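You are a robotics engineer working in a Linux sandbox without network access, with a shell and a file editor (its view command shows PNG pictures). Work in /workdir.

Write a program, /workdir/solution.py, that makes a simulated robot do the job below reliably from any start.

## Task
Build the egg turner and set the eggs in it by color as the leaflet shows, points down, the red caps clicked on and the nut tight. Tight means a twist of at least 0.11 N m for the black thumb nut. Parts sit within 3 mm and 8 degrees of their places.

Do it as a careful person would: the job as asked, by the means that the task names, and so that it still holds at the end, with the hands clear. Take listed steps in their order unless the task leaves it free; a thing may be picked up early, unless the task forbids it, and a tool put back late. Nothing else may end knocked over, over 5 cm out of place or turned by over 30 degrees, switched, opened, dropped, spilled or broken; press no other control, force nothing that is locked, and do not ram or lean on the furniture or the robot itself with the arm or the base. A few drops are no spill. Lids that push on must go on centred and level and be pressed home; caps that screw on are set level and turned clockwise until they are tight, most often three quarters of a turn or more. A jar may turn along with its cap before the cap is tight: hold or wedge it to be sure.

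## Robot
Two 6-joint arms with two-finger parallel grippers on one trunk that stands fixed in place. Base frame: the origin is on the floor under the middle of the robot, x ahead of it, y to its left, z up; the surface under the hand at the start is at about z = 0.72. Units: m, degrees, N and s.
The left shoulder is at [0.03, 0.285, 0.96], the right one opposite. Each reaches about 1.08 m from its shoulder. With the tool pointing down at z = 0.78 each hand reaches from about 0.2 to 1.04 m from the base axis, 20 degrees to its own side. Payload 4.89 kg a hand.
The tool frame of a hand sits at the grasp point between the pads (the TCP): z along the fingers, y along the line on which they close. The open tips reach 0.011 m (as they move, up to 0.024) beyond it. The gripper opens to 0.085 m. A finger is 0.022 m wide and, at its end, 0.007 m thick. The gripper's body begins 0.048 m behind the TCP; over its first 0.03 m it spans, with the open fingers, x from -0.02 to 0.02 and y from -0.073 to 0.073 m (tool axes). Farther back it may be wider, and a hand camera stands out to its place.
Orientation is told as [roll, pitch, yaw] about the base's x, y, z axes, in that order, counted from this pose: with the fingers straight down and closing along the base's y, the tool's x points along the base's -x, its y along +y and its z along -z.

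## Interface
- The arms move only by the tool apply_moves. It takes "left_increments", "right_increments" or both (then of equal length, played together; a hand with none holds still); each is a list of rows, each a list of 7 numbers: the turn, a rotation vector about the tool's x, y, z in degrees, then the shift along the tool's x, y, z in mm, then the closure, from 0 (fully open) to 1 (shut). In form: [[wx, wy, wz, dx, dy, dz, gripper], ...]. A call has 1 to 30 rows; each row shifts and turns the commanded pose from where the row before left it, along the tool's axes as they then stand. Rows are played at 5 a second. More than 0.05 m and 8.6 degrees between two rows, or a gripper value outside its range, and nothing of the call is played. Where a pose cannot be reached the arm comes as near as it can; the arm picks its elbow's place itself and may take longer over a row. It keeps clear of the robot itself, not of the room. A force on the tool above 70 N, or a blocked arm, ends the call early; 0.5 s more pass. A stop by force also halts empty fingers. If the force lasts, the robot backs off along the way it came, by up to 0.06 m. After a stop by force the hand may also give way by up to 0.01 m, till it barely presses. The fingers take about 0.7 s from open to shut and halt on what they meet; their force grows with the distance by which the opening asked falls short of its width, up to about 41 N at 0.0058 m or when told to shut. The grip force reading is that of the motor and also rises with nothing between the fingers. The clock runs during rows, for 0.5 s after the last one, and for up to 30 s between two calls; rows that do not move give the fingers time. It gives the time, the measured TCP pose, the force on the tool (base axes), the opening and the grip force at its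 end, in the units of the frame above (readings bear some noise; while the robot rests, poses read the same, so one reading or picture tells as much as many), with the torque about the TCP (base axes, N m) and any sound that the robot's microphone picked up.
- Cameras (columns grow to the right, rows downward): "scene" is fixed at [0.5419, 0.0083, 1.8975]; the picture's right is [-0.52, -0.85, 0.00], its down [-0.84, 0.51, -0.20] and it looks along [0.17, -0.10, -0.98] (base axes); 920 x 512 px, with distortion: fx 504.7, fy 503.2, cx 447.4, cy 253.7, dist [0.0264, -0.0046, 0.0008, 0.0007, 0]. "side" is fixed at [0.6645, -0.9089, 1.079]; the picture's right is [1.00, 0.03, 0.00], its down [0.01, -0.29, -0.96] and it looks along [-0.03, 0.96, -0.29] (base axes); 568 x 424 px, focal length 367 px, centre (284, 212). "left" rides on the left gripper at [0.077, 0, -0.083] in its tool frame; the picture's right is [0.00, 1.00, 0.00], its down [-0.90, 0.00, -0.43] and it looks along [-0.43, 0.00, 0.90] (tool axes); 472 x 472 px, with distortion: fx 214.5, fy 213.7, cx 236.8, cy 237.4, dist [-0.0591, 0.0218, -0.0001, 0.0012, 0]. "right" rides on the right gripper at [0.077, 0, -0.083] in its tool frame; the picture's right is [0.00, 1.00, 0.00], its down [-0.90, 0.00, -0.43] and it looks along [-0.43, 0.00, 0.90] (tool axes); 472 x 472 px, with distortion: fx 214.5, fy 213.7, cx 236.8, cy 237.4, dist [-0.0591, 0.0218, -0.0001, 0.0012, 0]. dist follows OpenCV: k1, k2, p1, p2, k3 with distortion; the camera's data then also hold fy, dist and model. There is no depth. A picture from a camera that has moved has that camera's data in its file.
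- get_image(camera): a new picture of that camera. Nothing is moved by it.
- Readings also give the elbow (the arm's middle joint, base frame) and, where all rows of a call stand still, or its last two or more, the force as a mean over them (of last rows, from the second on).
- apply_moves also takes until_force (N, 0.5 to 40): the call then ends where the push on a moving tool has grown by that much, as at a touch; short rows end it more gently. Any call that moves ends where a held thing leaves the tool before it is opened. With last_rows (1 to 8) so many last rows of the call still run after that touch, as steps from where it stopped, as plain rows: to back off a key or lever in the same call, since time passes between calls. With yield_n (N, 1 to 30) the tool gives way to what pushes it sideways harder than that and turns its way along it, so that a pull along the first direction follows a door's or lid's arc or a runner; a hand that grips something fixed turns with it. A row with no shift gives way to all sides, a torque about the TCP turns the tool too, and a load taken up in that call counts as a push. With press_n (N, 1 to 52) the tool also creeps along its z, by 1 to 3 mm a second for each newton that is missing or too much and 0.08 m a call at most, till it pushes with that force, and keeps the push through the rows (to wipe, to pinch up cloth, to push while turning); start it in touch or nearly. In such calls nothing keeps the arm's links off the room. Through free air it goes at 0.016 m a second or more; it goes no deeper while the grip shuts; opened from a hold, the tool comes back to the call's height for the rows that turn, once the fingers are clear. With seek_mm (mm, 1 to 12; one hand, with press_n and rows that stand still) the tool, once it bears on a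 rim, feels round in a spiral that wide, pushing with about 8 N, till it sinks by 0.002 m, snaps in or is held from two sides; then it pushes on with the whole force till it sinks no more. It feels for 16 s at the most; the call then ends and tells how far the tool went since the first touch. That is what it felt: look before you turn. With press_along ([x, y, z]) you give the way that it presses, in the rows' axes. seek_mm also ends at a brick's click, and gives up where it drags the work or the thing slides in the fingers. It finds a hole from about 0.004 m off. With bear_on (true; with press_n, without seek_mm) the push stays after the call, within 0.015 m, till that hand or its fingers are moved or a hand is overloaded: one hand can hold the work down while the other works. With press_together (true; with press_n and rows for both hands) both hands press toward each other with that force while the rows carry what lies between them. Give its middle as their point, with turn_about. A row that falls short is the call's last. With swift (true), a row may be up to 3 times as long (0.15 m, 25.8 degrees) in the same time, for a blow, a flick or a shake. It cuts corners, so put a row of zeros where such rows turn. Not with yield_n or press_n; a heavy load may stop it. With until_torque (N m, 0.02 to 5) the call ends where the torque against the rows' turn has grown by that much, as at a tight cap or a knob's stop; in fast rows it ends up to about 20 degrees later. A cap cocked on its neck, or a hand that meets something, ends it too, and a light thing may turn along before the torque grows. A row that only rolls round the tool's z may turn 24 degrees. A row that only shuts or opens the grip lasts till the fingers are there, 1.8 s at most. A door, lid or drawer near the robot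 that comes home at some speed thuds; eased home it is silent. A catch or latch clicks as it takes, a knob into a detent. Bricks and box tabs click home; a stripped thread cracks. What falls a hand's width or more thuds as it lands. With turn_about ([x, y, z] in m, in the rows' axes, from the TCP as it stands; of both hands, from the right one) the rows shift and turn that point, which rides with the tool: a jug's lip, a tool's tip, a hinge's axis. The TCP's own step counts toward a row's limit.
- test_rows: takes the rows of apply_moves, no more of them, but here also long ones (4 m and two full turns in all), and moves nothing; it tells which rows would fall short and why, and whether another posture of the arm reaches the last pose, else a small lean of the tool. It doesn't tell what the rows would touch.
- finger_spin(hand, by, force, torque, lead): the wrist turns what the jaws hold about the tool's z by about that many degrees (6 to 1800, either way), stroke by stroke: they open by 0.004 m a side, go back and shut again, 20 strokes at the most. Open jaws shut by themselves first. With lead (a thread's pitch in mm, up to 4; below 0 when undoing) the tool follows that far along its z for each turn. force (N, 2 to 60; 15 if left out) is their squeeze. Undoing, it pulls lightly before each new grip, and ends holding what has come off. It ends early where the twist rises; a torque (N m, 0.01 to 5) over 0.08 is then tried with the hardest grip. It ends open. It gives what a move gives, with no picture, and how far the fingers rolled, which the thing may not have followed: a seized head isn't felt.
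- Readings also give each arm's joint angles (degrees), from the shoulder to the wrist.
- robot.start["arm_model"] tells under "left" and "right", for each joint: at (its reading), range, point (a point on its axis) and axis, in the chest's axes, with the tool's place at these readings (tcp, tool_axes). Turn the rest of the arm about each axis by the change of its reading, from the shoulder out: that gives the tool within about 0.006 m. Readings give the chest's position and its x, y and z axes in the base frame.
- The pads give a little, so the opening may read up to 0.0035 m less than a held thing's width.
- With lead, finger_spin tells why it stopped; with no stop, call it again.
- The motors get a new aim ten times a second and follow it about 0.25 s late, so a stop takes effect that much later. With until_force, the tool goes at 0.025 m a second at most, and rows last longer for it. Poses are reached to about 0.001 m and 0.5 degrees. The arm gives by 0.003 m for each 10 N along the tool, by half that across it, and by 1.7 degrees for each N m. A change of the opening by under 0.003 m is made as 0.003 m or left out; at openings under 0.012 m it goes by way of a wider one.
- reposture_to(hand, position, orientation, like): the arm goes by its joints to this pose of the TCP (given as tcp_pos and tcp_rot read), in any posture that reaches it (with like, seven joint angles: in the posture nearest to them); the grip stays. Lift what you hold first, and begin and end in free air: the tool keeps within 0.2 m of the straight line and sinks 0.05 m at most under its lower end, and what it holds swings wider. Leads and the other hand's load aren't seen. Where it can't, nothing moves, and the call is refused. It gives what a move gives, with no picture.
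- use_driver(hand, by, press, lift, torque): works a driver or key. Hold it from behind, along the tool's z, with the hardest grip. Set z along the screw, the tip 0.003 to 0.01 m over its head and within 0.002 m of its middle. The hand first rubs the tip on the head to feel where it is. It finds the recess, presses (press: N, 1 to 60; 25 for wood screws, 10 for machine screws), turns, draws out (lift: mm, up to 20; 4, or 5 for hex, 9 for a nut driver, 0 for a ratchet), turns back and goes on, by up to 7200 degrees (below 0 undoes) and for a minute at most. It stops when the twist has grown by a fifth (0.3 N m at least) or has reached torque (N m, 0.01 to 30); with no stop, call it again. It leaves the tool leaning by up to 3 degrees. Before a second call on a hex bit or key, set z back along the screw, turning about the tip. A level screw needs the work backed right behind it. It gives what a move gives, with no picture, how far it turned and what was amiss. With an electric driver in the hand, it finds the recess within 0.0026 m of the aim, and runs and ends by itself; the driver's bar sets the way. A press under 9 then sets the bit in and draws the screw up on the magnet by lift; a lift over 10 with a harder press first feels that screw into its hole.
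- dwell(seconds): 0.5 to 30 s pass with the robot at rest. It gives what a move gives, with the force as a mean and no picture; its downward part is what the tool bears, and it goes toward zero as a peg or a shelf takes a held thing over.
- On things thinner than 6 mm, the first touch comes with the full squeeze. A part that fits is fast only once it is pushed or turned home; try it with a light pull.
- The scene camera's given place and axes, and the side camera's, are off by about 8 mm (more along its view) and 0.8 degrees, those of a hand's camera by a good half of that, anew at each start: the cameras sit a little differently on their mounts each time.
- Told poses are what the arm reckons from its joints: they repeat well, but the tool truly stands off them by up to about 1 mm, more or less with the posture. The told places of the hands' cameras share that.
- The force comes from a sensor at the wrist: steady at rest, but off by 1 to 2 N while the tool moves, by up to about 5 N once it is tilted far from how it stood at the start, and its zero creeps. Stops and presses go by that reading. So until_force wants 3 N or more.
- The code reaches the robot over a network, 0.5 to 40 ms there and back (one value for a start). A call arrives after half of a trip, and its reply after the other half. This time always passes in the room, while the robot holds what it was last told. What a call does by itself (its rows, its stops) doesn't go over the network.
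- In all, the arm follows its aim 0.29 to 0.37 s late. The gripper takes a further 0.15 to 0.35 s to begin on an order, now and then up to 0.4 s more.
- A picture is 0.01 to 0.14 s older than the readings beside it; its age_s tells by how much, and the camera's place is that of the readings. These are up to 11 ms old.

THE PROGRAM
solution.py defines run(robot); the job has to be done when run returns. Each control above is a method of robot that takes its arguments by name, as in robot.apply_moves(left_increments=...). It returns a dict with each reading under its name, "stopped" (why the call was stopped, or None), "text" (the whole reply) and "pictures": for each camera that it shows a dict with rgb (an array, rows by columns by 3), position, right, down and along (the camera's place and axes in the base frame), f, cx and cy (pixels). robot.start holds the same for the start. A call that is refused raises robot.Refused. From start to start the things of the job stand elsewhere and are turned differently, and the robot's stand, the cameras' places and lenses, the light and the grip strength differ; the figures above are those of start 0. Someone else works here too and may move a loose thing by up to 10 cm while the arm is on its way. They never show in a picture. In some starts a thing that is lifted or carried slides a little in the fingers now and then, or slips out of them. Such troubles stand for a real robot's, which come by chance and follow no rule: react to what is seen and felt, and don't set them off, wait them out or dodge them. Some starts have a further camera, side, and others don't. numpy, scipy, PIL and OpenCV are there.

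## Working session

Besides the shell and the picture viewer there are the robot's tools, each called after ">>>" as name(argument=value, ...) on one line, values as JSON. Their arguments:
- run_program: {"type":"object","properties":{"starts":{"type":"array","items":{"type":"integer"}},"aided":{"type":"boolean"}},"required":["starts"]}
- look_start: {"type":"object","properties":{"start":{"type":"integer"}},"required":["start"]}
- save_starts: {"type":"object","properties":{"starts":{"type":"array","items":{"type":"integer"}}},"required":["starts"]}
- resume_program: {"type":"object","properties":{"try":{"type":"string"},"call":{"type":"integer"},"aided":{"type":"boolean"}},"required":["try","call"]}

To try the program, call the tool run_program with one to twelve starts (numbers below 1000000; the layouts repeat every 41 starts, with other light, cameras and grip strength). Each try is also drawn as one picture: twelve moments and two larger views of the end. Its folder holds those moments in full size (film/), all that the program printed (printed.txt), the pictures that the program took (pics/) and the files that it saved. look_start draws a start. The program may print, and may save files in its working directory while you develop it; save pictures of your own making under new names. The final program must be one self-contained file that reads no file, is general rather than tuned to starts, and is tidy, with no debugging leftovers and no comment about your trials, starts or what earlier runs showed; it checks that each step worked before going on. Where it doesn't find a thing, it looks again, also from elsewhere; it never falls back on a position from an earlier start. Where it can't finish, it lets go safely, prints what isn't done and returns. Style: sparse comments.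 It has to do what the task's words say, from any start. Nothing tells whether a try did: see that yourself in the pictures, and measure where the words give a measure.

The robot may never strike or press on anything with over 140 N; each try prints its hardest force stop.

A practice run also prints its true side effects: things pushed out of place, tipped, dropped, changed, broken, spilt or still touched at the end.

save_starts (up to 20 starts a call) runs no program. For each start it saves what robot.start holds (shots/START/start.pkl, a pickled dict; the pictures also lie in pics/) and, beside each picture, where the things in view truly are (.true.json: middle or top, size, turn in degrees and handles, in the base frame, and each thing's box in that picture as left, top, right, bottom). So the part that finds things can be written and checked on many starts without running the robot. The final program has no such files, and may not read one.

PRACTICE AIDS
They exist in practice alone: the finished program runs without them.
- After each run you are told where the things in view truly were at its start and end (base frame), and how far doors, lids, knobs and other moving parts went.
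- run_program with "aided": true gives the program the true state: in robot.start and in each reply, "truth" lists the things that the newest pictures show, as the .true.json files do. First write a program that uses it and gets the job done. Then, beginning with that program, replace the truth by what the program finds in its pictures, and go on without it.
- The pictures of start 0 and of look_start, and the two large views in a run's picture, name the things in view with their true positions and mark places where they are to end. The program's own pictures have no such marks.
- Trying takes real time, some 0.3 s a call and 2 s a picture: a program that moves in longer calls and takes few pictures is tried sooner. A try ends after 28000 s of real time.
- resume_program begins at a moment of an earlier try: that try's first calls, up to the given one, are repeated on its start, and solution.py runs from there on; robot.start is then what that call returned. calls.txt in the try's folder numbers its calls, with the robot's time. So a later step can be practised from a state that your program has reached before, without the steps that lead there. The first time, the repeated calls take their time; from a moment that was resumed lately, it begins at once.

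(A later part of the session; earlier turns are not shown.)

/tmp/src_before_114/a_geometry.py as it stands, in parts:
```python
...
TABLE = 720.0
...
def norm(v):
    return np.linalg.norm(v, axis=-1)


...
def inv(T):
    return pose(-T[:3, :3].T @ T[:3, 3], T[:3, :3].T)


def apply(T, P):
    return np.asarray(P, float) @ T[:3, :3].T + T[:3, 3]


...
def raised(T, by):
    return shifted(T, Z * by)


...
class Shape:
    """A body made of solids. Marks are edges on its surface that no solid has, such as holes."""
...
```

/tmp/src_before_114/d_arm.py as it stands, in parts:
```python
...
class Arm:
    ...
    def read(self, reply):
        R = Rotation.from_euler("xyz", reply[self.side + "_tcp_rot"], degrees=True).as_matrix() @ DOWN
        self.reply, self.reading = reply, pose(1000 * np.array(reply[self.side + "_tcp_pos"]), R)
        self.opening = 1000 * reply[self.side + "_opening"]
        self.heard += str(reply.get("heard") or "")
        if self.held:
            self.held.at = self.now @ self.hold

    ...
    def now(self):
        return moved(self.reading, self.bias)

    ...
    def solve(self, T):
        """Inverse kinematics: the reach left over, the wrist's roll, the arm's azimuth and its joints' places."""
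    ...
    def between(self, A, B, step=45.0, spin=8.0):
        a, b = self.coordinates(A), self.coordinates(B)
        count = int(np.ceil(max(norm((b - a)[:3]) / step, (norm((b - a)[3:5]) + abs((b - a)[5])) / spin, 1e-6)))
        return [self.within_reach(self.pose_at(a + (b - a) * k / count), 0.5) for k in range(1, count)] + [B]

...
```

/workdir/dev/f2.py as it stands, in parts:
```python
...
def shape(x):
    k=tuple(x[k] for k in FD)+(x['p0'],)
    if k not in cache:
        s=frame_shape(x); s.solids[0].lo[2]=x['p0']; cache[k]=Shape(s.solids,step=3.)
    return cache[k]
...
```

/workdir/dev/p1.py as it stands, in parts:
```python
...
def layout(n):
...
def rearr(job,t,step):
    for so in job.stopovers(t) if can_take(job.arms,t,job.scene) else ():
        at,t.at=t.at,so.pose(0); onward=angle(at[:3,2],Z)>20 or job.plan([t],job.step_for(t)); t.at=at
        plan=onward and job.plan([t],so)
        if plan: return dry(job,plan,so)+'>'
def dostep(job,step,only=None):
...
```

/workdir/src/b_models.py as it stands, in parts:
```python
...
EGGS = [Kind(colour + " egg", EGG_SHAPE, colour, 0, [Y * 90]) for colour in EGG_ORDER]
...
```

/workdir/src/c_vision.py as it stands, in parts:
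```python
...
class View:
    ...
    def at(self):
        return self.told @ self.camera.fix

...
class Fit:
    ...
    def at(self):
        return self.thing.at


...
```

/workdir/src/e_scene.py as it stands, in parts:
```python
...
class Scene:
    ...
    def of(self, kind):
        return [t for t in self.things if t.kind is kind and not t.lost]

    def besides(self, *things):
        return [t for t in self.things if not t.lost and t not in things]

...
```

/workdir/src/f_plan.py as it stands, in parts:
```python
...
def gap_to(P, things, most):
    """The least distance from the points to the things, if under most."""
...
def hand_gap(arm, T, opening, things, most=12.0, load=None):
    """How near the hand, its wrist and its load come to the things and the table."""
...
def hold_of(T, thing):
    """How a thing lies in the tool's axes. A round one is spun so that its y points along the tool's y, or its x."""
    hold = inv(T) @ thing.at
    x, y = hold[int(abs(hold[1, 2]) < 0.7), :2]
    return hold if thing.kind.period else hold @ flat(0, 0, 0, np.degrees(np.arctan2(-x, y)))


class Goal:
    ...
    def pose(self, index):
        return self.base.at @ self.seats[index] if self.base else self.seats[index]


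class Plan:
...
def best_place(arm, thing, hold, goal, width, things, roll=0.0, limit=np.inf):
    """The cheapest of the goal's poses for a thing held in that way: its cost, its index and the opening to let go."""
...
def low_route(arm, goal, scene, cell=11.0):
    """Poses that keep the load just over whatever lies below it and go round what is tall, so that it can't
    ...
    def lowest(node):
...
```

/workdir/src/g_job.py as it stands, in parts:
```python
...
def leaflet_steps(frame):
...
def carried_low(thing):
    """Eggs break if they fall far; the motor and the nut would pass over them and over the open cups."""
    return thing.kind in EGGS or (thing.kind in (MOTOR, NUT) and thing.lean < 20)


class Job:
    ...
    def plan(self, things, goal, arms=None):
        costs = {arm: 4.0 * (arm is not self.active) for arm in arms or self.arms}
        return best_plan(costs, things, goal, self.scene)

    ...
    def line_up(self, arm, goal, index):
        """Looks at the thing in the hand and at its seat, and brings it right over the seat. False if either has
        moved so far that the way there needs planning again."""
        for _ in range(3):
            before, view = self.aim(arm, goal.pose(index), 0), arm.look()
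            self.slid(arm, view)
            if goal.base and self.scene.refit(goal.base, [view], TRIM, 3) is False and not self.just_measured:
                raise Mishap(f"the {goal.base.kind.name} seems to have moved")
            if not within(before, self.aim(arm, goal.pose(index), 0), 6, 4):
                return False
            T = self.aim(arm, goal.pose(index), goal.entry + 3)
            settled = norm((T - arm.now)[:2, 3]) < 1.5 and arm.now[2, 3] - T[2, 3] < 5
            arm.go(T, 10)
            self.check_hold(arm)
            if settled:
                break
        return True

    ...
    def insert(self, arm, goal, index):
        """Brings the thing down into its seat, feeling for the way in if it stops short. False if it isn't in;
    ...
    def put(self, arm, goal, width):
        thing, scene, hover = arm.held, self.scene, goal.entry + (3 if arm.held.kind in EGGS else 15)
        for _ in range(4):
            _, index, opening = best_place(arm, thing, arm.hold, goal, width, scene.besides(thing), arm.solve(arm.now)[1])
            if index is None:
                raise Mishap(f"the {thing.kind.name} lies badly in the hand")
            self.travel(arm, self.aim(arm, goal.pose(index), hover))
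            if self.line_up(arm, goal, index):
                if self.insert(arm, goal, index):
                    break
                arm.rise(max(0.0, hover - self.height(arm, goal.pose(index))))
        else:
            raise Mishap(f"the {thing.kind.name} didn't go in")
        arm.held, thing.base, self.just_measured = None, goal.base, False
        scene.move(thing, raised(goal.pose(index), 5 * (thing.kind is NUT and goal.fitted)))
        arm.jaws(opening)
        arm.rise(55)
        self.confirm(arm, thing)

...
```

View /tmp/a.png

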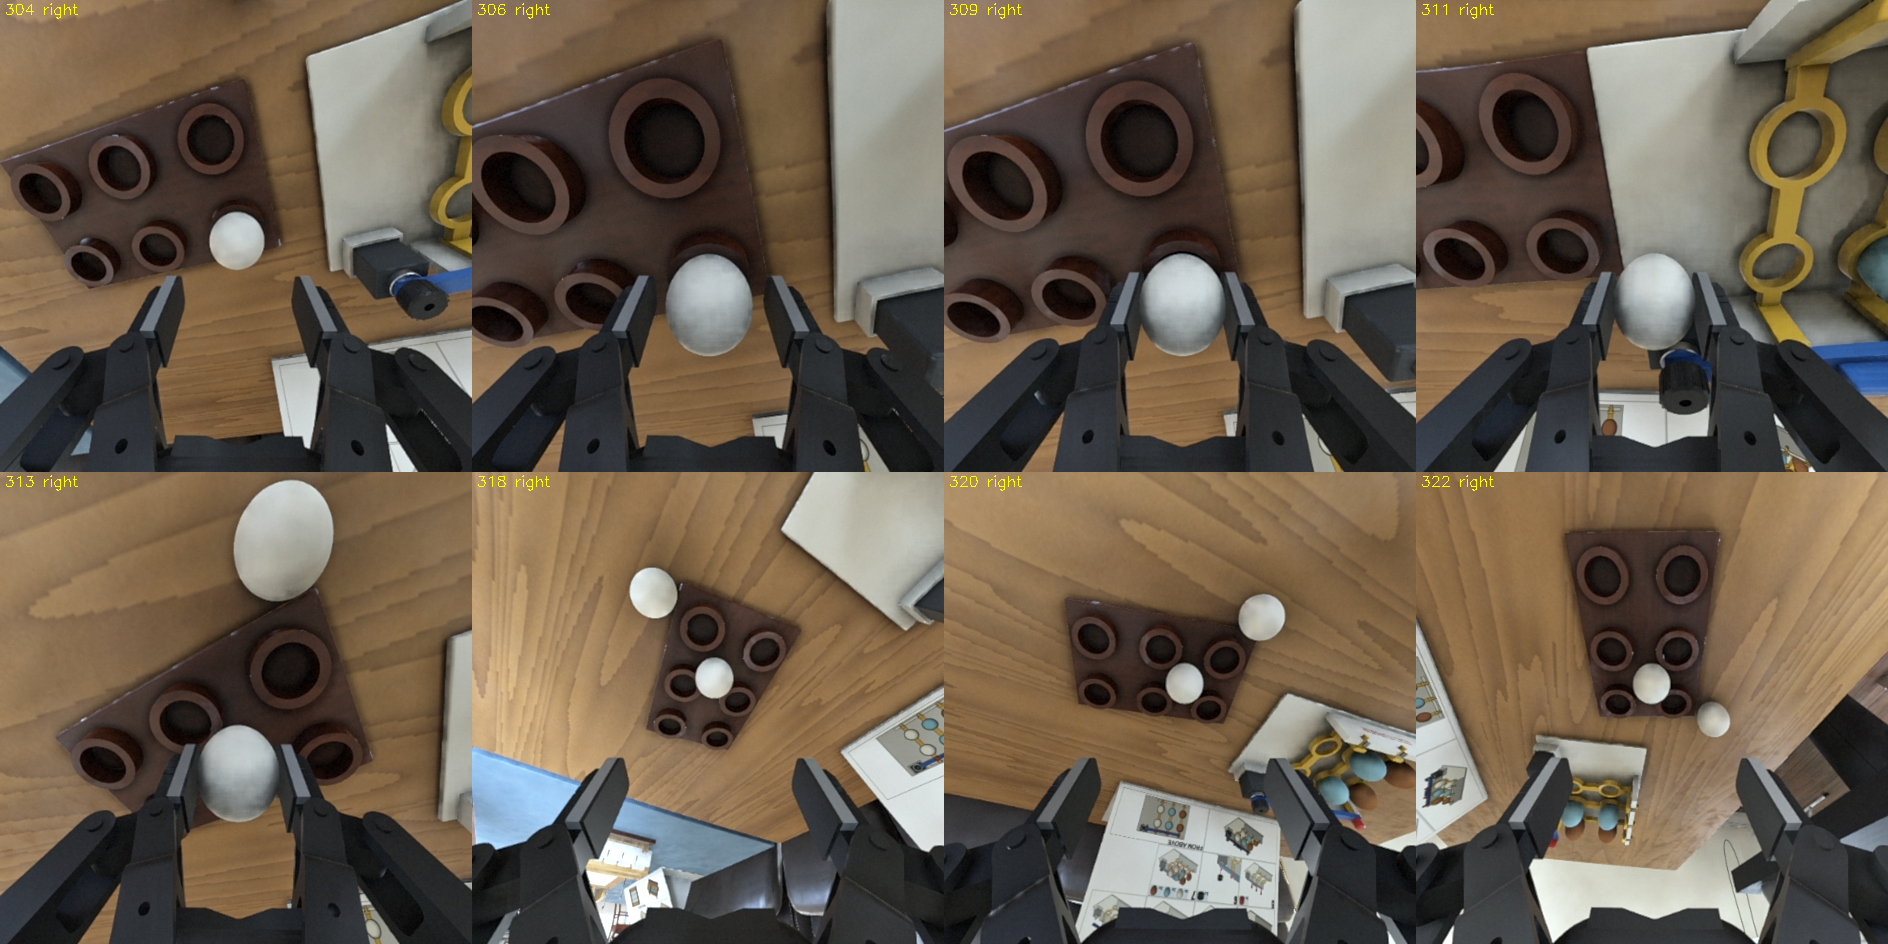

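```bash
cd /workdir; cat src/f_plan.py
```

```text
# ---------------------------------------------------------------- planning

BULK = Shape([Box((-17, 17), (-17, 17), (-34, 4), MOUNT), Box((-64, -36), (-16, 16), (-122, -84)),
              Tube(42, (-140, -120)), Tube(48, (-200, -170))], step=8.0).points


@functools.lru_cache(None)
def hand_points(opening):
    """Points on the pads' edges and on the rest of the hand."""
    h, d = opening / 2, finger_drop(opening)
    pads = Shape([Box((-11, 11), (s * h, s * (h + 7.5)), (d - 26.5, d + 11)) for s in (1, -1)], step=4.0).points
    corners = np.array(list(itertools.product((-11, 11), (-h - 7.5, -h, h, h + 7.5), (d + 11,))))
    backs = [(x, s * (h + 8 + 0.36 * up), d + 11 - up) for x in (-9, 0, 9) for s in (1, -1) for up in (3, 7, 11, 15)]
    rest = gripper_shape(opening).points
    return np.vstack([pads, corners, backs]), np.vstack([rest[rest[:, 2] < d - 5.9][::2], BULK])


def gap_to(P, things, most):
    """The least distance from the points to the things, if under most."""
    lo, hi = P.min(0), P.max(0)
    for thing in things:
        middle = thing.middle
        if norm(middle - np.clip(middle, lo, hi)) < thing.shape.radius + most:
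            local = apply(inv(thing.at), P)
            near = ((local > thing.shape.lo - most) & (local < thing.shape.hi + most)).all(1)
            if near.any():
                most = min(most, thing.shape.distance(local[near]).min())
    return most


def hand_gap(arm, T, opening, things, most=12.0, load=None):
    """How near the hand, its wrist and its load come to the things and the table."""
    pads, rest = (apply(T, P) for P in hand_points(round(opening)))
    joints = arm.solve(T)[3][:3]
    if pads[:, 2].min() < TABLE - 1:
        return -1.0
    gap = min(most, rest[:, 2].min() - TABLE, joints[:, 2].min() - TABLE - 70)
    gap = gap_to(joints, things, gap + 70) - 70
    return gap_to(np.vstack([pads, rest] + ([] if load is None else [apply(T, load)])), things, gap)


class Pinch:
    """A way to take a thing: the middle of the grip and the closing direction (None: any across its axis) in the
    thing's axes, its width, how far the tips should pass the middle, the height on it that they stay above, and how
    far the pads stand aside."""

    def __init__(self, middle, across, width, bite, floor, cost=0.0, aside=0.0):
        self.middle, self.across, self.width = np.array(middle, float), across, width
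        self.bite, self.floor, self.cost, self.aside = bite, floor, cost, aside


PINCHES = {CRADLE: [Pinch((0, 0, 4), Y, 14, 3, 1.2), Pinch((0, 0, 4), Z, 8, 3, 0)],
           BAR: [Pinch((0, 0, 15), Y, 6, 7, 9.2)] + [Pinch((0, 0, z), X, 40, 5, 9.2, cost=z - 5) for z in (15, 20)]
           + [Pinch((x, 0, 4), Y, 14, 3, 1.2, cost=6) for x in (-66, 66)],
           MOTOR: [Pinch((0, 0, 40), Y, 30, 14, 22), Pinch((0, 0, 40), X, 40, 14, 22)],
           CAP: [Pinch((0, 0, 8), None, 16, 5, 2.5)], NUT: [Pinch((0, 0, 7), None, 26, 5, 2.2)],
           **{kind: [Pinch((0, 0, 0), None, 43, 9, -28)] for kind in EGGS}}

# Good enough to get a thing out of an awkward place, but not to fit it.
MAKESHIFTS = {CRADLE: [Pinch((s * RING_X, 0, 4), Y, 46, 3, 1.2, cost=8) for s in (1, -1)]
              + [Pinch((s * LINK_X, 0, z), Y, 18, 8, 9, cost=10) for s in (1, -1) for z in (20, 36)]
              + [Pinch((s * RING_X, y, 4), Z, 8, 3, 0, cost=10) for s in (1, -1) for y in (20, -20)],
              BAR: [Pinch((x, 0, 3.5), Y, 14, 3, 1, cost=10) for x in (-95, -40, 40, 95)]
              + [Pinch((x, 0, 3.5), Z, 7, 4, 0, cost=8) for x in (-85, -50, 50, 85)],
              MOTOR: [Pinch((0, 0, z), way, width, 7, 2, cost=6) for z in (12, 26, 44) for way, width in ((Y, 30), (X, 40))]
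              + [Pinch((0, 0, 70), None, 6, 5, 59, cost=12)],
              CAP: [Pinch((0, 0, 8), None, 16, bite, 2.5, cost=8, aside=x) for x, bite in ((7.5, 3), (-7.5, 3), (0, -2))],
              NUT: [Pinch((0, 0, 7), None, 26, bite, 2.2, cost=8, aside=x) for x, bite in ((7.5, 3), (-7.5, 3), (0, -1))],
              **{kind: [Pinch((0, 0, 0), Z, 57, 9, -28, cost=20)]
                 + [Pinch((0, 0, 0), None, 43, bite, -28, cost=cost, aside=x)
                    for x, bite, cost in ((6, 6, 12), (-6, 6, 12), (0, 3, 12), (0, -2.5, 24))] for kind in EGGS}}


def closing_directions(thing, pinch):
    R = thing.at[:3, :3]
    if pinch.across is not None:
        ways = [R @ pinch.across]
    elif thing.lean < 20 or thing.lean > 160:
        ways = [unit(np.cross(turn(Z * yaw) @ X, R[:, 2])) for yaw in range(0, 180, 15)]
    else:
        level = unit(np.cross(Z, R[:, 2]))
        ways = [turn(R[:, 2] * roll) @ level for roll in ((0, 15, -15, 30, -30) if thing.shape.round else (0,))]
    return [s * way for way in ways if abs(way[2]) < thing.kind.slant for s in (1, -1)]


def grasps(thing, fitting):
    """Tool poses in which the jaws can close on the thing, each with its pinch and a cost."""
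    pitches = (0, 4, -4, 8, -8, 13, -13, 19, -19, 26, -26) if thing.lean < 20 else range(-60, 43, 6)
    for pinch in PINCHES[thing.kind] + ([] if fitting else MAKESHIFTS.get(thing.kind, [])):
        tip = finger_drop(pinch.width) + 11
        corners = np.array(list(itertools.product((-11, 11), (-pinch.width / 2 - 7.5, pinch.width / 2 + 7.5), (tip,))))
        for y, pitch in itertools.product(closing_directions(thing, pinch), pitches):
            z = turn(y * -pitch) @ unit(y * y[2] - Z)
            R = np.array([np.cross(y, z), y, z]).T
            middle, back = apply(thing.at, pinch.middle) + pinch.aside * R[:, 0], tip - pinch.bite
            for up, floor in ((Z, TABLE + 1.2), (thing.at[:3, 2], thing.at[:3, 2] @ thing.at[:3, 3] + pinch.floor)):
                if z @ up < -0.2:
                    back = max(back, (floor - ((middle + corners @ R.T) @ up).min()) / -(z @ up))
            if back <= tip - min(pinch.bite, 5 if thing.shape.round else -4.5):
                yield pose(middle - back * z, R), pinch, pinch.cost + angle(z, -Z) / 6


def hold_of(T, thing):
    """How a thing lies in the tool's axes. A round one is spun so that its y points along the tool's y, or its x."""
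    hold = inv(T) @ thing.at
    x, y = hold[int(abs(hold[1, 2]) < 0.7), :2]
    return hold if thing.kind.period else hold @ flat(0, 0, 0, np.degrees(np.arctan2(-x, y)))


class Goal:
    """Where a thing is to go: seats to choose from, on a base or in the room, and the height of the first touch."""

    fitted = False

    def __init__(self, base, seats, entry, steepest=70.0):
        self.base, self.seats, self.entry, self.steepest = base, seats, entry, steepest

    def pose(self, index):
        return self.base.at @ self.seats[index] if self.base else self.seats[index]


class Plan:
    def __init__(self, cost, arm, thing, pinch, grasp, opening):
        self.cost, self.arm, self.thing, self.pinch, self.grasp, self.opening = cost, arm, thing, pinch, grasp, opening


def reach_cost(arm, T, lift=30.0):
    """None if the arm can't come down on T from above, else a cost that grows near the end of its reach."""
    (slack, roll, _, joints), above = arm.solve(T), arm.solve(raised(T, lift))[0]
    near_body = any(x < (290 if arm.sign * y < -90 else 225) for x, y, _ in joints[:3])
    if min(slack, above) < 1.5 or abs(roll) > 168 or near_body:
        return None
    return max(0.0, 14 - min(slack, above)) / 3 + max(0.0, abs(roll) - 100) / 50


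def column_gap(arm, T, opening, things, most, height):
    gap = most
    for h in np.arange(0, height, 12.0):
        gap = hand_gap(arm, backed(T, h), opening, things, gap)
        if gap < 0:
            break
    return gap


def best_place(arm, thing, hold, goal, width, things, roll=0.0, limit=np.inf):
    """The cheapest of the goal's poses for a thing held in that way: its cost, its index and the opening to let go."""
    options, best = [], (limit, None, None)
    for index in range(len(goal.seats)):
        T = goal.pose(index) @ inv(hold)
        lean = angle(T[:3, 2], -Z)
        cost = reach_cost(arm, T, goal.entry + 5) if lean <= goal.steepest and abs(T[2, 1]) < thing.kind.slant else None
        if cost is not None:
            options.append((cost + lean / 6 + abs(arm.solve(T)[1] - roll) / 70, index, T))
    for cost, index, T in sorted(options, key=lambda option: option[0]):
        if cost >= best[0]:
            break
        for extra, spare in ((0.0, 12), (1.0, 7)):
            gap = column_gap(arm, T, width + spare, things, 4.0, 50)
            if gap > 0.8 and cost + extra + (4 - gap) < best[0]:
                best = cost + extra + (4 - gap), index, width + spare
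            if gap > 3:
                break
    return best


def best_plan(arms, candidates, goal, scene, limit=60.0):
    """The cheapest way for one of the arms to bring one of the things to the goal. Arms maps each to a cost."""
    options, best = [], None
    for thing in candidates:
        for (T, pinch, cost), arm in itertools.product(grasps(thing, goal.fitted), arms):
            reach = reach_cost(arm, T)
            if reach is not None:
                roll = arm.solve(T)[1]
                cost += reach + arms[arm] + abs(roll - arm.solve(arm.now)[1]) / 70 + norm(T[:3, 3] - arm.now[:3, 3]) / 400
                cost += 5 * sum(within(T, blocked, 14, degrees) for blocked in scene.blocked for degrees in (15, np.inf))
                lean = abs(angle(T[:3, 2], -thing.at[:3, 2]) - angle(goal.seats[0][:3, 2], Z))
                if lean <= goal.steepest + 1:
                    options.append((cost + lean / 6, cost, arm, thing, pinch, T, roll))
    hopeless = set()
    for least, cost, arm, thing, pinch, T, roll in sorted(options, key=lambda option: option[0]):
        hold = hold_of(T, thing)
        key = (arm, pinch, *np.round(hold[:3, :3] * 40).ravel())
        if least >= limit:
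            break
        if key in hopeless:
            continue
        others = scene.besides(thing)
        for extra, spare in ((0.0, 16), (1.5, 9)):
            gap = column_gap(arm, T, pinch.width + spare, others, 7.0, 85)
            total = cost + extra + 0.8 * (7 - gap)
            if gap > 1.2 and hand_gap(arm, T, pinch.width + spare, [thing], 2.0) > 1.0 and total + least - cost < limit:
                place, index, _ = best_place(arm, thing, hold, goal, pinch.width, others, roll, limit - total)
                if index is not None:
                    best, limit = Plan(total + place, arm, thing, pinch, T, pinch.width + spare), total + place
                elif best is None:
                    hopeless.add(key)
            if gap > 6:
                break
    return best


def can_take(arms, thing, scene):
    others = scene.besides(thing)
    return any(reach_cost(arm, T) is not None and column_gap(arm, T, pinch.width + 9, others, 2.0, 85) > 1.2
               for (T, pinch, _), arm in itertools.product(grasps(thing, False), arms))


def free_cups(scene, egg):
    for board in scene.of(BOARD):
        for xy in CUPS:
            p = np.array([*xy, EGG_IN_CUP])
            if gap_to(apply(board.at, [p]), scene.besides(egg, board), 25.0) >= 25:
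                yield board, p


@functools.lru_cache(None)
def leaning_in_cup(lean):
    """The pose of an egg that leans so in a cup, from that of an upright one: as low as the rim lets it."""
    rim, R = circle((0, 0, 24 - EGG_IN_CUP), 18, 2.0)[0], turn(Y * lean)
    poses = (pose((x, 0, z), R) for z in np.arange(0, 8, 0.25) for x in sorted(np.arange(-6, 6.1, 0.25), key=abs))
    return next(T for T in poses if EGG_SHAPE.distance(apply(inv(T), rim)).min() > -0.05)


def free_spots(scene, thing, rest, effort, yaws):
    """Goals on clear patches of the table for a thing that rests so and is turned by one of the yaws."""
    points, others = apply(rest, thing.shape.few), scene.besides(thing)
    corners = apply(rest, [thing.shape.lo, thing.shape.hi])
    grid = [np.array([x, y, TABLE]) for x in range(400, 1000, 35) for y in range(-600, 800, 35)]
    for p in sorted((p for p in grid if scene.on_table(p, 60)), key=effort):
        if gap_to(np.array([p + 10 * Z]), others, 45.0) >= 45:
            seats = [T @ rest for T in (flat(*p, yaw) for yaw in yaws) if gap_to(apply(T, points), others, 20.0) >= 20
                     and all(scene.on_table(q, 25) for q in apply(T, corners))]
            if seats:
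                yield Goal(None, seats + [T @ HALF_TURN for T in seats if abs(rest[2, 2]) < 0.9 and not thing.kind.period], 5)


def route(arm, goal, things, lowest=0):
    """Poses from where the hand is to the goal: up, across as low as is clear of the things, and down."""
    start = arm.now
    opening = max(arm.opening, OPEN * (1 - arm.closure))
    load = apply(arm.hold, arm.held.shape.few) if arm.held else None
    ends = min(hand_gap(arm, T, opening, things, 18.0, load) for T in (start, goal))
    best = (-np.inf, None)
    for rise, pull in sorted(itertools.product(range(lowest, 300, 25), (0, 90, 180)), key=lambda o: o[0] + o[1]):
        z = max(start[2, 3], goal[2, 3]) + rise
        first = start if rise == 0 and start[2, 3] > z - 40 else arm.within_reach(raised(start, z - start[2, 3]))
        last = goal if rise == 0 and goal[2, 3] > z - 150 else arm.within_reach(raised(goal, z - goal[2, 3]))
        fine, path = [], []
        for step, out in ((14.0, fine), (45.0, path)):
            across = arm.between(first, last, step, step / 5.5)
            bow = pull * np.sin(np.pi * np.arange(1, len(across) + 1) / len(across))
            out += [shifted(T, -X * b) for T, b in zip(across, bow)]
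        gap = 18.0
        for T in fine + (arm.between(last, goal, 14.0) if last is not goal else []):
            gap = hand_gap(arm, T, opening, things, gap, load)
            if gap <= best[0]:
                break
        if gap > best[0]:
            up = arm.between(start, first) + [first] if first is not start else []
            down = [last] + arm.between(last, goal) if last is not goal else []
            best = gap, up + path + down
            if gap > min(16.0, ends - 0.5) and (gap > 8 or rise >= 50):
                break
    return best[1]


def low_route(arm, goal, scene, cell=11.0):
    """Poses that keep the load just over whatever lies below it and go round what is tall, so that it can't
    fall far. None if there is no such way."""
    start, load, middle = arm.now, apply(arm.hold, arm.held.shape.few), apply(arm.hold, arm.held.shape.centre)
    ends = np.array([apply(T, middle)[:2] for T in (start, goal)])
    first, last, things = arm.coordinates(start), arm.coordinates(goal), scene.besides(arm.held)

    def room(T, most):
        return hand_gap(arm, raised(T, 5.5), arm.opening, things, most, load)

    spare = np.array([room(start, 9.0), room(goal, 9.0)])

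    @functools.lru_cache(None)
    def lowest(node):
        p = ends[0] + cell * np.array(node)
        far = norm(ends - p)
        R = arm.pose_at(first + (last - first) * far[0] / max(far.sum(), 1e-6))[:3, :3]
        T, wanted = pose(np.r_[p - (R @ middle)[:2], TABLE - (load @ R[2]).min()], R), min(9.0, *(spare + 0.3 * far))
        if not scene.on_table(p, min(70.0, far.min() - 30)) or not arm.reaches(raised(T, 20), min(-2.0, far.min() - 30)):
            return np.inf, T
        height = 3.5
        while height < 150 and (gap := room(raised(T, height), wanted)) < wanted - 0.01:
            height += max(wanted - gap, 1.0 + max(0.0, height - 30) / 3)
        return height, raised(T, height)

    target = tuple(np.round((ends[1] - ends[0]) / cell).astype(int))
    queue, paths = [(0.0, 0.0, ((0, 0),))], {}
    while queue and target not in paths:
        _, cost, path = heapq.heappop(queue)
        if paths.setdefault(path[-1], path) is path:
            for step in itertools.product((-1, 0, 1), repeat=2):
                node = (path[-1][0] + step[0], path[-1][1] + step[1])
                if node not in paths and lowest(node)[0] < 150:
                    new = cost + np.hypot(*step) * (1 + (lowest(node)[0] / 21) ** 2 + max(0.0, lowest(node)[0] - 36))
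                    heapq.heappush(queue, (new + norm(np.subtract(node, target)), new, path + (node,)))
    if target not in paths:
        return None
    poses = [start] + [lowest(node)[1] for node in paths[target][1:-1]] + [goal]
    heights = np.array([apply(T, middle)[2] for T in poses])
    poses = [raised(T, by) for T, by in zip(poses, ndimage.maximum_filter1d(heights, 3) - heights)]
    return [T for A, B in zip([start] + poses, poses + [goal]) for T in arm.between(A, B, 15.0, 5.0)]
```

```bash
cd /workdir; for f in runs/01[2-9]*/trace.txt runs/020*/trace.txt; do awk -v f=$(basename $(dirname $f)) '/=== ATTEMPT|== REARRANGE/{w=$5" "$6" "$7} /SLID/{print f,w,$0}' $f; done | sed 's/  */ /g; s/_start/ /' | awk '{print}' | cut -c1-100 | python3 -c "
import sys,re
for l in sys.stdin:
    m=re.findall(r'\[([^\]]*)\]',l); v=[float(x) for x in m[-2].split()]; w=[float(x) for x in m[-1].split()]
    if abs(v[2])>1.5 or abs(v[0])>1.5: print(l.split('[')[0][:28],m[-3] if len(m)>2 else '',[round(x,1) for x in v],round(w[1]))
"; cat runs/020_start195/printed.txt; grep -n "MISHAP" -B14 -A6 runs/020_start195/trace.txt | cut -c1-160
```

```text
012 67 motor  321 576.5 [2.2, 0.0, -0.4] -2
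016 26 cap 2  210 423.6 [2.1, 0.0, -1.9] 2
016 26 front brown egg  331 847.0 [3.6, -0.0, 6.9] 7
016 26 front brown egg  447 1207.2 [1.0, 0.1, 2.1] -1
016 26 front brown egg  455 1238.9 [4.0, -0.0, 1.9] 17
016 26 front brown egg  475 1289.9 [-0.8, -0.0, 4.8] 0
016 26 front brown egg  482 1316.8 [1.2, 0.0, 2.6] -6
016 26 brown egg   [549 1564.2 [2.3, -0.0, 1.8] 1
016 26 white egg  894.93 [745 2260.1 [-0.5, 0.0, 3.3] 3
016 33 cradle 1  29 67.5 [-0.1, 0.1, 6.1] 0
016 33 cradle 3  73 128.2 [2.5, -0.0, -0.4] -6
016 33 back white egg  616 1413.2 [-2.6, -0.0, -2.4] 5
016 33 back white egg  623 1429.3 [-4.2, 0.0, -1.7] -15
017 43 cradle 1  50 132.3 [-0.0, -0.0, 4.0] 0
017 89 cradle 3  80 147.1 [-0.1, 0.0, 5.4] 0
018 139 cradle 2  67 154.3 [-0.2, 0.0, 2.8] 0
018 139 cradle 3  99 209.0 [-1.9, 0.1, -0.3] 4
018 139 cradle 3  108 236.3 [-3.7, -0.0, 0.1] 6
018 139 cradle 3  117 251.1 [-2.1, -0.0, 0.1] 4
018 139 cradle 3  152 317.3 [2.1, 0.1, -0.3] -5
018 139 cradle 3  184 368.5 [1.9, 0.1, -0.4] -4
018 139 cradle 3  193 395.7 [3.5, 0.1, -0.5] -7
018 139 cradle 3  202 410.0 [1.7, -0.1, -0.3] -3
018 139 cradle 3  211 423.9 [2.2, -0.0, 0.2] -4
018 139 cradle 3  245 485.9 [2.1, 0.1, -0.5] -4
018 139 cradle 3  306 602.6 [3.3, 0.0, -0.5] -7
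018 139 cradle 3  315 630.4 [3.4, 0.1, 0.0] -7
018 139 cradle 3  324 644.8 [2.2, 0.0, 0.1] -4
018 139 cradle 3  358 707.2 [1.8, 0.1, -0.5] -4
018 139 cradle 3  367 734.7 [3.4, 0.0, -0.4] -7
018 139 cradle 3  385 762.5 [1.6, -0.1, 0.1] -3
018 139 cradle 3  419 822.2 [2.0, 0.1, -0.2] -4
018 139 cradle 3  428 836.9 [1.8, -0.0, -0.3] -4
018 139 cradle 3  437 851.4 [1.8, -0.0, -0.2] -4
018 139 cradle 3  446 865.9 [1.6, 0.0, 0.1] -3
018 139 cradle 3  480 927.4 [2.3, 0.1, -0.3] -5
018 139 cradle 3  513 982.9 [1.9, 0.1, -0.3] -4
018 139 cradle 3  516 985.8 [0.2, -0.0, 6.1] -1
018 139 cradle 3  523 995.0 [2.7, 0.0, 1.8] -7
018 139 cradle 3  531 1005.4 [2.6, 0.0, 2.5] -7
018 139 cradle 3  573 1070.7 [2.0, 0.1, -0.5] -4
018 139 motor  665 1259.6 [-1.8, -0.1, -5.1] -3
018 139 motor  497.29 26.88 [738 1421.4 [5.0, 0.0, -0.6] -10
018 139 motor  781 1496.9 [0.1, 0.0, -4.2] -1
018 139 motor  950 1854.6 [0.1, 0.0, -3.8] -2
018 139 motor  1035 2030.1 [0.2, 0.1, 5.1] -1
018 145 link bar  123 252.0 [1.9, 0.1, 3.8] 0
018 153 back brown egg  233 559.3 [-1.0, -0.0, 1.7] 7
018 153 front white egg  320 767.3 [2.4, -0.0, 1.7] 14
018 155 cradle 3  93 200.2 [-0.0, -0.0, 4.0] 0
018 155 cap 2  163 306.7 [2.1, 0.0, -1.5] 1
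018 157 motor  82 158.5 [-0.3, 0.1, 4.4] 1
018 157 front white egg  299 720.4 [-0.7, -0.0, 1.9] 3
018 162 thumb nut  309 457.6 [-1.0, -0.0, -4.5] 0
018 162 thumb nut  311 459.1 [2.0, -0.0, -2.5] 3
020 174 motor  108 209.6 [-2.4, -0.0, 1.3] 6
020 174 back brown egg  332 824.5 [-2.7, -0.0, 2.3] -4
020 177 cradle 2  85 170.3 [-1.0, 0.1, 6.1] -2
020 177 cradle 2  93 198.1 [0.9, 0.0, -6.0] 0
020 177 back white egg  311 822.5 [-2.1, 0.0, 4.3] 0
020 183 back brown egg  255 717.4 [0.4, -0.0, 1.6] 0
020 195 motor  110 226.1 [0.2, 0.1, 5.6] -1
020 195 front white egg  331 881.8 [2.6, -0.0, 3.2] 13
cradle 2: the cradle wasn't where it had been
motor: the frame seems to have moved
the egg turner is built and loaded
35-[44 93.4]    fit cradle score 0.64 sharp 0.80 seen 0.76 moved [-0.13  0.07  0.22] [ 0.   -0.    0.11]
36-[47 96.2]  gripped 14.0 force 29.1
37-[49 100.0]    fit frame score 0.93 sharp 0.93 seen 0.62 moved [ 0.11  0.28 -0.05] [-0. -0. -0.]
38-[51 101.5]    fit frame score 0.91 sharp 0.91 seen 0.59 moved [ 0.22 -0.23 -0.15] [-0.  0.  0.]
39-[52 102.8]  lined up True cradle [ -0.04 -34.79  65.2 ] lean [-0.13 -0.16] yaw -0.1
40-[53 102.8]    apply_moves {'until_force': 5} z 765.5 F [-0.3, 0.5, -0.1] open 0.014 stopped in row 20 (left hand): the force on the tool changed by as muc
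41-[53 107.3]  lowered to 0.1 cradle [  0.56 -34.58  20.1 ] lean [-0.13 -0.16] yaw -0.1
42-[54 107.3]  inserted True cradle [  0.4  -34.75  19.86] lean [-0.11 -0.13] yaw -0.1
43-[57 110.1]    fit cradle score 0.84 sharp 0.88 seen 0.90 moved [0.55 0.29 0.13] [ 0.07  0.03 -0.09]
44-[57 110.1]  put cradle [  0.53 -34.67  20.13] lean [0.07 0.03] yaw -0.1
45-[57 110.1] === ATTEMPT cradle 2
46-[59 113.9]    fit cradle score 0.00 sharp 0.34 seen 0.97 moved [-0.8  -0.01  0.  ] [ 0.  -0.  -0.5]
47-[59 113.9]  search [640.28 610.41 751.82] ['cradle']
48-[65 124.9]   add cradle [714.79 560.85 752.65] lean 0 yaw -1
49:[65 124.9] !!! MISHAP the cradle wasn't where it had been
50-[65 124.9] === ATTEMPT cradle 2
51-[67 137.7]    fit cradle score 0.55 sharp 0.87 seen 0.97 moved [ 0.22 -0.17  0.02] [-0.   -0.    0.01]
52-[67 137.7]  pick left cost 0.6 at [714.92 560.68 746.39] lean 0 roll -25 thing lean 0
53-[68 137.7]    apply_moves {'until_force': 5} z 746.1 F [-0.5, 0.1, 0.4] open 0.0301 
54-[69 141.7]    fit cradle score 0.63 sharp 0.80 seen 0.76 moved [-0.37 -0.03 -0.13] [-0.   -0.   -0.04]
55-[72 144.5]  gripped 14.0 force 28.5
--
72-[94 181.2]  lined up True cradle [  0.15 105.11  65.1 ] lean [0.07 0.04] yaw -0.3
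73-[95 181.2]    apply_moves {'until_force': 5} z 765.5 F [-0.5, 0.5, 1.0] open 0.014 stopped in row 20 (left hand): the force on the tool changed by as muc
74-[95 185.8]  lowered to -0.1 cradle [ -0.13 104.91  19.9 ] lean [ 0.07 -0.06] yaw 0.2
75-[96 185.8]  inserted True cradle [  0.14 104.81  19.85] lean [ 0.03 -0.07] yaw 0.2
76-[99 188.7]    fit cradle score 0.84 sharp 0.87 seen 0.89 moved [-0.18 -0.51  0.02] [0.09 0.03 0.14]
77-[99 188.7]  put cradle [ -0.2  104.55  20.02] lean [0.09 0.03] yaw 0.1
78-[99 188.7] === ATTEMPT motor
79-[101 193.0]    fit motor score 0.83 sharp 0.85 seen 1.00 moved [ 0.91 -0.52 -0.  ] [-0.   0.  -0.1]
80-[101 193.0]  pick left cost 2.7 at [ 641.3  -289.12  769.66] lean 4 roll 60 thing lean 0
81-[102 193.0]    apply_moves {'until_force': 5} z 769.2 F [-0.5, 0.6, 0.7] open 0.0461 
82-[103 196.9]    fit motor score 0.73 sharp 0.78 seen 1.00 moved [0.35 0.37 0.09] [ 0.   -0.    0.11]
83-[106 200.5]  gripped 30.1 force 28.6
84-[110 226.1]  SLID [0.2  0.06 5.63] [ 0.04 -1.46  0.02]
85-[110 226.1]    fit frame score 0.07 sharp 0.26 seen 0.48 moved [ 0.45 -0.18 -0.  ] [ 0.   -0.    0.07]
86:[110 226.1] !!! MISHAP the frame seems to have moved
87-[110 226.1] == SET DOWN
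88-[116 242.2]  lined up True motor [-239.8  -254.91    7.9 ] lean [0.04 0.01] yaw -120.1
89-[117 242.2]    apply_moves {'until_force': 5} z 773.9 F [-0.1, 0.5, 0.9] open 0.0301 stopped in row 8 (left hand): the force on the tool changed by as much
90-[117 244.5]  lowered to -0.9 motor [-240.55 -254.72   -1.1 ] lean [ 0.12 -0.04] yaw -120.1
91-[117 244.5]  inserted True motor [-240.55 -254.72   -1.1 ] lean [ 0.12 -0.04] yaw -120.1
92-[120 247.1]    fit motor score 0.74 sharp 0.85 seen 1.00 moved [-0.85 -0.66 -0.04] [ 0.36  0.19 -0.25]
```

```bash
cd /workdir; cat dev/p3.py
```

```text
# low_route dry run: p2.py "[layouts]"
import sys; _a=sys.argv; __name__='x'; exec(open('/workdir/dev/p1.py').read())
IM=[]
def dry(job,plan,goal):
    arm,thing=plan.arm,plan.thing; hold=hold_of(plan.grasp,thing); S=job.scene
    _,i,o=best_place(arm,thing,hold,goal,plan.pinch.width,S.besides(thing),arm.solve(plan.grasp)[1]); s=''
    if thing.kind in (MOTOR,NUT):
        arm.reading=raised(plan.grasp,4); arm.held,arm.hold,arm.opening=thing,hold,plan.pinch.width; t=time.time()
        P=low_route(arm,raised(goal.pose(i),goal.entry+15)@inv(hold),S); t=time.time()-t; arm.held=None
        if P is None: s='NONE'
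        else:
            load=apply(hold,thing.shape.few); h=np.array([apply(T,load)[:,2].min()-TABLE for T in P])
            fine=[T for A,B in zip(P,P[1:]) for T in arm.between(A,B,3.0)]
            g=[hand_gap(arm,T,arm.opening,S.besides(thing),9.,load) for T in fine[2:]]
            s=f'(n{len(P)} h{h.max():.0f} hi{(h>38).sum()} g{min(g):.1f} {t:.0f}s)'
            im=np.full((400,400,3),255,np.uint8); px=lambda Q:np.c_[200-(Q[:,1]-S.frame.at[1,3]+100)/2.2,200-(Q[:,0]-S.frame.at[0,3]+30)/2.2].astype(int)
            for x in S.besides(thing):
                for p in px(apply(x.at,x.shape.points[::2])): cv2.circle(im,tuple(map(int,p)),0,(120,120,120))
            for p,k in zip(px(np.array([(T@hold)[:3,3] for T in P])),h): cv2.circle(im,tuple(map(int,p)),2,(0,160,0) if k<15 else (0,0,255) if k<38 else (255,0,0),-1)
            IM.append(im)
    thing.at=goal.pose(i); thing.base=goal.base; T=thing.at@inv(hold); arm.reading=raised(T,55); job.active=arm
    return arm.side[0].upper()+s
for n in eval(_a[1]):
    job,ok=layout(n); S=job.scene; job.steps=leaflet_steps(S.frame); pre=[]
    for step in job.steps:
        for k in range(2):
            L=[t for t in S.of(step.kind) if t.kind in EGGS and t.lean>20]
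            if L: pre.append(rearr(job,L[0],step) or 'FAIL')
    out=[dostep(job,step) for step in job.steps[:9]]
    print(n,*pre,'|',out[3],out[8],'FAIL' if 'FAIL' in ''.join(out) else '',flush=True)
if len(_a)>2: grid(IM[:15],5)
```

```bash
cd /workdir; cat > /tmp/e.py <<'E'
import sys; sys.path.insert(0,'/workdir/dev'); from ed import sub
sub('src/f_plan.py',('''    """Poses that keep the load just over whatever lies below it and go round what is tall, so that it can't
    fall far. None if there is no such way."""''','''    """Poses that go round what is tall and keep the load so low that it can't fall far, yet high enough not to
    catch on anything if it slides in the fingers. None if there is no such way."""'''),
('hand_gap(arm, raised(T, 5.5), arm.opening','hand_gap(arm, raised(T, 9 - SAG), arm.opening'),
('*(spare + 0.3 * far)','*(spare + 0.45 * far)'),('        height = 3.5\n','        height = SAG\n'),
('(1 + (lowest(node)[0] / 21) ** 2 + max(0.0, lowest(node)[0] - 36))','(1 + (lowest(node)[0] / 24) ** 2 + max(0.0, lowest(node)[0] - 38))'),
('''BULK = Shape(''','''SAG = 8.0
BULK = Shape('''))
sub('src/g_job.py',('goal.entry + (3 if arm.held.kind in EGGS else 15)','goal.entry + (SAG if arm.held.kind in EGGS else 15)'),
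('''arm.now[2, 3] - T[2, 3] < 5''','''arm.now[2, 3] - T[2, 3] < SAG'''))
E
python3 /tmp/e.py; cat > dev/p4.py <<'E'
# low_route dry run for eggs, motor and nut: p4.py "[layouts]"
import sys; _a=sys.argv; __name__='x'; exec(open('/workdir/dev/p1.py').read())
def dry(job,plan,goal):
    arm,thing=plan.arm,plan.thing; hold=hold_of(plan.grasp,thing); S=job.scene
    _,i,o=best_place(arm,thing,hold,goal,plan.pinch.width,S.besides(thing),arm.solve(plan.grasp)[1]); s=''
    if carried_low(thing):
        arm.reading=raised(plan.grasp,4); arm.held,arm.hold,arm.opening=thing,hold,plan.pinch.width; t=time.time()
        P=low_route(arm,raised(goal.pose(i),goal.entry+(SAG if thing.kind in EGGS else 15))@inv(hold),S); t=time.time()-t; arm.held=None
        if P is None: s='NONE'
        else:
            load=apply(hold,thing.shape.few); h=np.array([apply(T,load)[:,2].min()-TABLE for T in P])
            fine=[T for A,B in zip(P,P[1:]) for T in arm.between(A,B,3.0)]
            fine=[T for T in fine if norm((T-P[0])[:2,3])>4]
            g=[gap_to(apply(raised(T,-7),load),S.besides(thing),9.) for T in fine]
            s=f'(h{h.max():.0f} hi{(h>40).sum()} g{min(g):.1f})'
    thing.at=goal.pose(i); thing.base=goal.base; T=thing.at@inv(hold); arm.reading=raised(T,55); job.active=arm
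    return arm.side[0].upper()+s
for n in eval(_a[1]):
    job,ok=layout(n); S=job.scene; job.steps=leaflet_steps(S.frame); pre=[]
    for step in job.steps:
        for k in range(2):
            L=[t for t in S.of(step.kind) if t.kind in EGGS and t.lean>20]
            if L: pre.append(rearr(job,L[0],step) or 'FAIL')
    out=[dostep(job,step) for step in job.steps]
    print(n,*pre,'|',out[3],*out[8:],'FAIL' if 'FAIL' in ''.join(out) else '',flush=True)
E
(timeout 550 python3 dev/p4.py "[0,13,31,5]" > /tmp/o0 2>&1 &  timeout 550 python3 dev/p4.py "[10,21,26,33]" > /tmp/o1 2>&1; wait); cat /tmp/o0 /tmp/o1
```

```text
0 | R(h37 hi0 g1.0) R(h99 hi9 g8.4) R(h39 hi0 g1.0) R(h39 hi0 g3.7) R(h37 hi0 g1.0) R(h38 hi0 g1.0) R(h37 hi0 g1.0) R(h37 hi0 g1.0) 
13 L(h34 hi0 g2.3)> | R(h37 hi0 g1.0) R(h99 hi10 g3.6) R(h39 hi0 g1.0) R(h37 hi0 g1.0) R(h37 hi0 g1.0) R(h39 hi0 g1.0) R(h37 hi0 g1.0) R(h38 hi0 g1.0) 
31 L(h34 hi0 g1.8)> | L(h37 hi0 g1.0) L(h99 hi10 g2.5) L(h38 hi0 g3.3) L(h38 hi0 g1.0) L(h37 hi0 g1.0) L(h39 hi0 g1.0) L(h37 hi0 g1.0) L(h37 hi0 g1.0) 
5 | R(h37 hi0 g1.3) R(h99 hi10 g2.4) R(h39 hi0 g1.0) R(h38 hi0 g1.0) R(h38 hi0 g1.0) R(h37 hi0 g1.0) R(h38 hi0 g1.0) R(h37 hi0 g1.0) 
10 L(h33 hi0 g1.0)> | R(h37 hi0 g1.6) R(h99 hi11 g1.0) R(h38 hi0 g1.0) R(h38 hi0 g3.4) R(h38 hi0 g1.0) R(h39 hi0 g1.0) R(h37 hi0 g1.0) R(h38 hi0 g1.0) 
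21 R(h36 hi0 g2.5)> | R(h37 hi0 g1.2) R(h99 hi9 g1.0) R(h37 hi0 g1.0) R(h38 hi0 g2.8) R(h39 hi0 g1.0) R(h37 hi0 g1.0) R(h37 hi0 g1.0) R(h37 hi0 g1.0) 
26 R(h33 hi0 g1.5)> | R(h37 hi0 g1.0) R(h99 hi11 g5.6) L(h38 hi0 g1.0) L(h37 hi0 g1.0) L(h38 hi0 g1.0) R(h38 hi0 g1.0) R(h37 hi0 g1.0) R(h38 hi0 g1.0) 
33 | L(h37 hi0 g1.0) R(h99 hi11 g2.1) L(h38 hi0 g3.5) L(h37 hi0 g1.0) L(h38 hi0 g1.0) R(h38 hi0 g1.0) R(h37 hi0 g1.1) R(h38 hi0 g1.2) 
```

>>> save_starts(starts=[1001,1002,1003,1004,1005,1006,1007,1008,1009,1010,1011,1012,1013,1014,1015,1016,1017,1018,1019,1020])

```text
shots/1001: start.pkl, pics/000_scene.true.json, pics/000_right.true.json, pics/000_left.true.json, pics/000_side.true.json
shots/1002: start.pkl, pics/000_scene.true.json, pics/000_right.true.json, pics/000_left.true.json, pics/000_side.true.json
shots/1003: start.pkl, pics/000_scene.true.json, pics/000_right.true.json, pics/000_left.true.json, pics/000_side.true.json
shots/1004: start.pkl, pics/000_scene.true.json, pics/000_right.true.json, pics/000_left.true.json, pics/000_side.true.json
shots/1005: start.pkl, pics/000_scene.true.json, pics/000_right.true.json, pics/000_left.true.json, pics/000_side.true.json
shots/1006: start.pkl, pics/000_scene.true.json, pics/000_right.true.json, pics/000_left.true.json, pics/000_side.true.json
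shots/1007: start.pkl, pics/000_scene.true.json, pics/000_right.true.json, pics/000_left.true.json, pics/000_side.true.json
shots/1008: start.pkl, pics/000_scene.true.json, pics/000_right.true.json, pics/000_left.true.json, pics/000_side.true.json
shots/1009: start.pkl, pics/000_scene.true.json, pics/000_right.true.json, pics/000_left.true.json, pics/000_side.true.json
shots/1010: start.pkl, pics/000_scene.true.json, pics/000_right.true.json, pics/000_left.true.json, pics/000_side.true.json
shots/1011: start.pkl, pics/000_scene.true.json, pics/000_right.true.json, pics/000_left.true.json, pics/000_side.true.json
shots/1012: start.pkl, pics/000_scene.true.json, pics/000_right.true.json, pics/000_left.true.json, pics/000_side.true.json
shots/1013: start.pkl, pics/000_scene.true.json, pics/000_right.true.json, pics/000_left.true.json, pics/000_side.true.json
shots/1014: start.pkl, pics/000_scene.true.json, pics/000_right.true.json, pics/000_left.true.json, pics/000_side.true.json
shots/1015: start.pkl, pics/000_scene.true.json, pics/000_right.true.json, pics/000_left.true.json, pics/000_side.true.json
shots/1016: start.pkl, pics/000_scene.true.json, pics/000_right.true.json, pics/000_left.true.json, pics/000_side.true.json
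shots/1017: start.pkl, pics/000_scene.true.json, pics/000_right.true.json, pics/000_left.true.json, pics/000_side.true.json
shots/1018: start.pkl, pics/000_scene.true.json, pics/000_right.true.json, pics/000_left.true.json, pics/000_side.true.json
shots/1019: start.pkl, pics/000_scene.true.json, pics/000_right.true.json, pics/000_left.true.json, pics/000_side.true.json
shots/1020: start.pkl, pics/000_scene.true.json, pics/000_right.true.json, pics/000_left.true.json, pics/000_side.true.json
```

>>> save_starts(starts=[1021,1022,1023,1025,1026,1027,1028,1029,1030,1031,1032,1033,1034,1035,1036,1037,1038,1039,1040,1041])

```text
shots/1021: start.pkl, pics/000_scene.true.json, pics/000_right.true.json, pics/000_left.true.json, pics/000_side.true.json
shots/1022: start.pkl, pics/000_scene.true.json, pics/000_right.true.json, pics/000_left.true.json, pics/000_side.true.json
shots/1023: start.pkl, pics/000_scene.true.json, pics/000_right.true.json, pics/000_left.true.json, pics/000_side.true.json
shots/1025: start.pkl, pics/000_scene.true.json, pics/000_right.true.json, pics/000_left.true.json, pics/000_side.true.json
shots/1026: start.pkl, pics/000_scene.true.json, pics/000_right.true.json, pics/000_left.true.json, pics/000_side.true.json
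shots/1027: start.pkl, pics/000_scene.true.json, pics/000_right.true.json, pics/000_left.true.json, pics/000_side.true.json
shots/1028: start.pkl, pics/000_scene.true.json, pics/000_right.true.json, pics/000_left.true.json, pics/000_side.true.json
shots/1029: start.pkl, pics/000_scene.true.json, pics/000_right.true.json, pics/000_left.true.json, pics/000_side.true.json
shots/1030: start.pkl, pics/000_scene.true.json, pics/000_right.true.json, pics/000_left.true.json, pics/000_side.true.json
shots/1031: start.pkl, pics/000_scene.true.json, pics/000_right.true.json, pics/000_left.true.json, pics/000_side.true.json
shots/1032: start.pkl, pics/000_scene.true.json, pics/000_right.true.json, pics/000_left.true.json, pics/000_side.true.json
shots/1033: start.pkl, pics/000_scene.true.json, pics/000_right.true.json, pics/000_left.true.json, pics/000_side.true.json
shots/1034: start.pkl, pics/000_scene.true.json, pics/000_right.true.json, pics/000_left.true.json, pics/000_side.true.json
shots/1035: start.pkl, pics/000_scene.true.json, pics/000_right.true.json, pics/000_left.true.json, pics/000_side.true.json
shots/1036: start.pkl, pics/000_scene.true.json, pics/000_right.true.json, pics/000_left.true.json, pics/000_side.true.json
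shots/1037: start.pkl, pics/000_scene.true.json, pics/000_right.true.json, pics/000_left.true.json, pics/000_side.true.json
shots/1038: start.pkl, pics/000_scene.true.json, pics/000_right.true.json, pics/000_left.true.json, pics/000_side.true.json
shots/1039: start.pkl, pics/000_scene.true.json, pics/000_right.true.json, pics/000_left.true.json, pics/000_side.true.json
shots/1040: start.pkl, pics/000_scene.true.json, pics/000_right.true.json, pics/000_left.true.json, pics/000_side.true.json
shots/1041: start.pkl, pics/000_scene.true.json, pics/000_right.true.json, pics/000_left.true.json, pics/000_side.true.json
```

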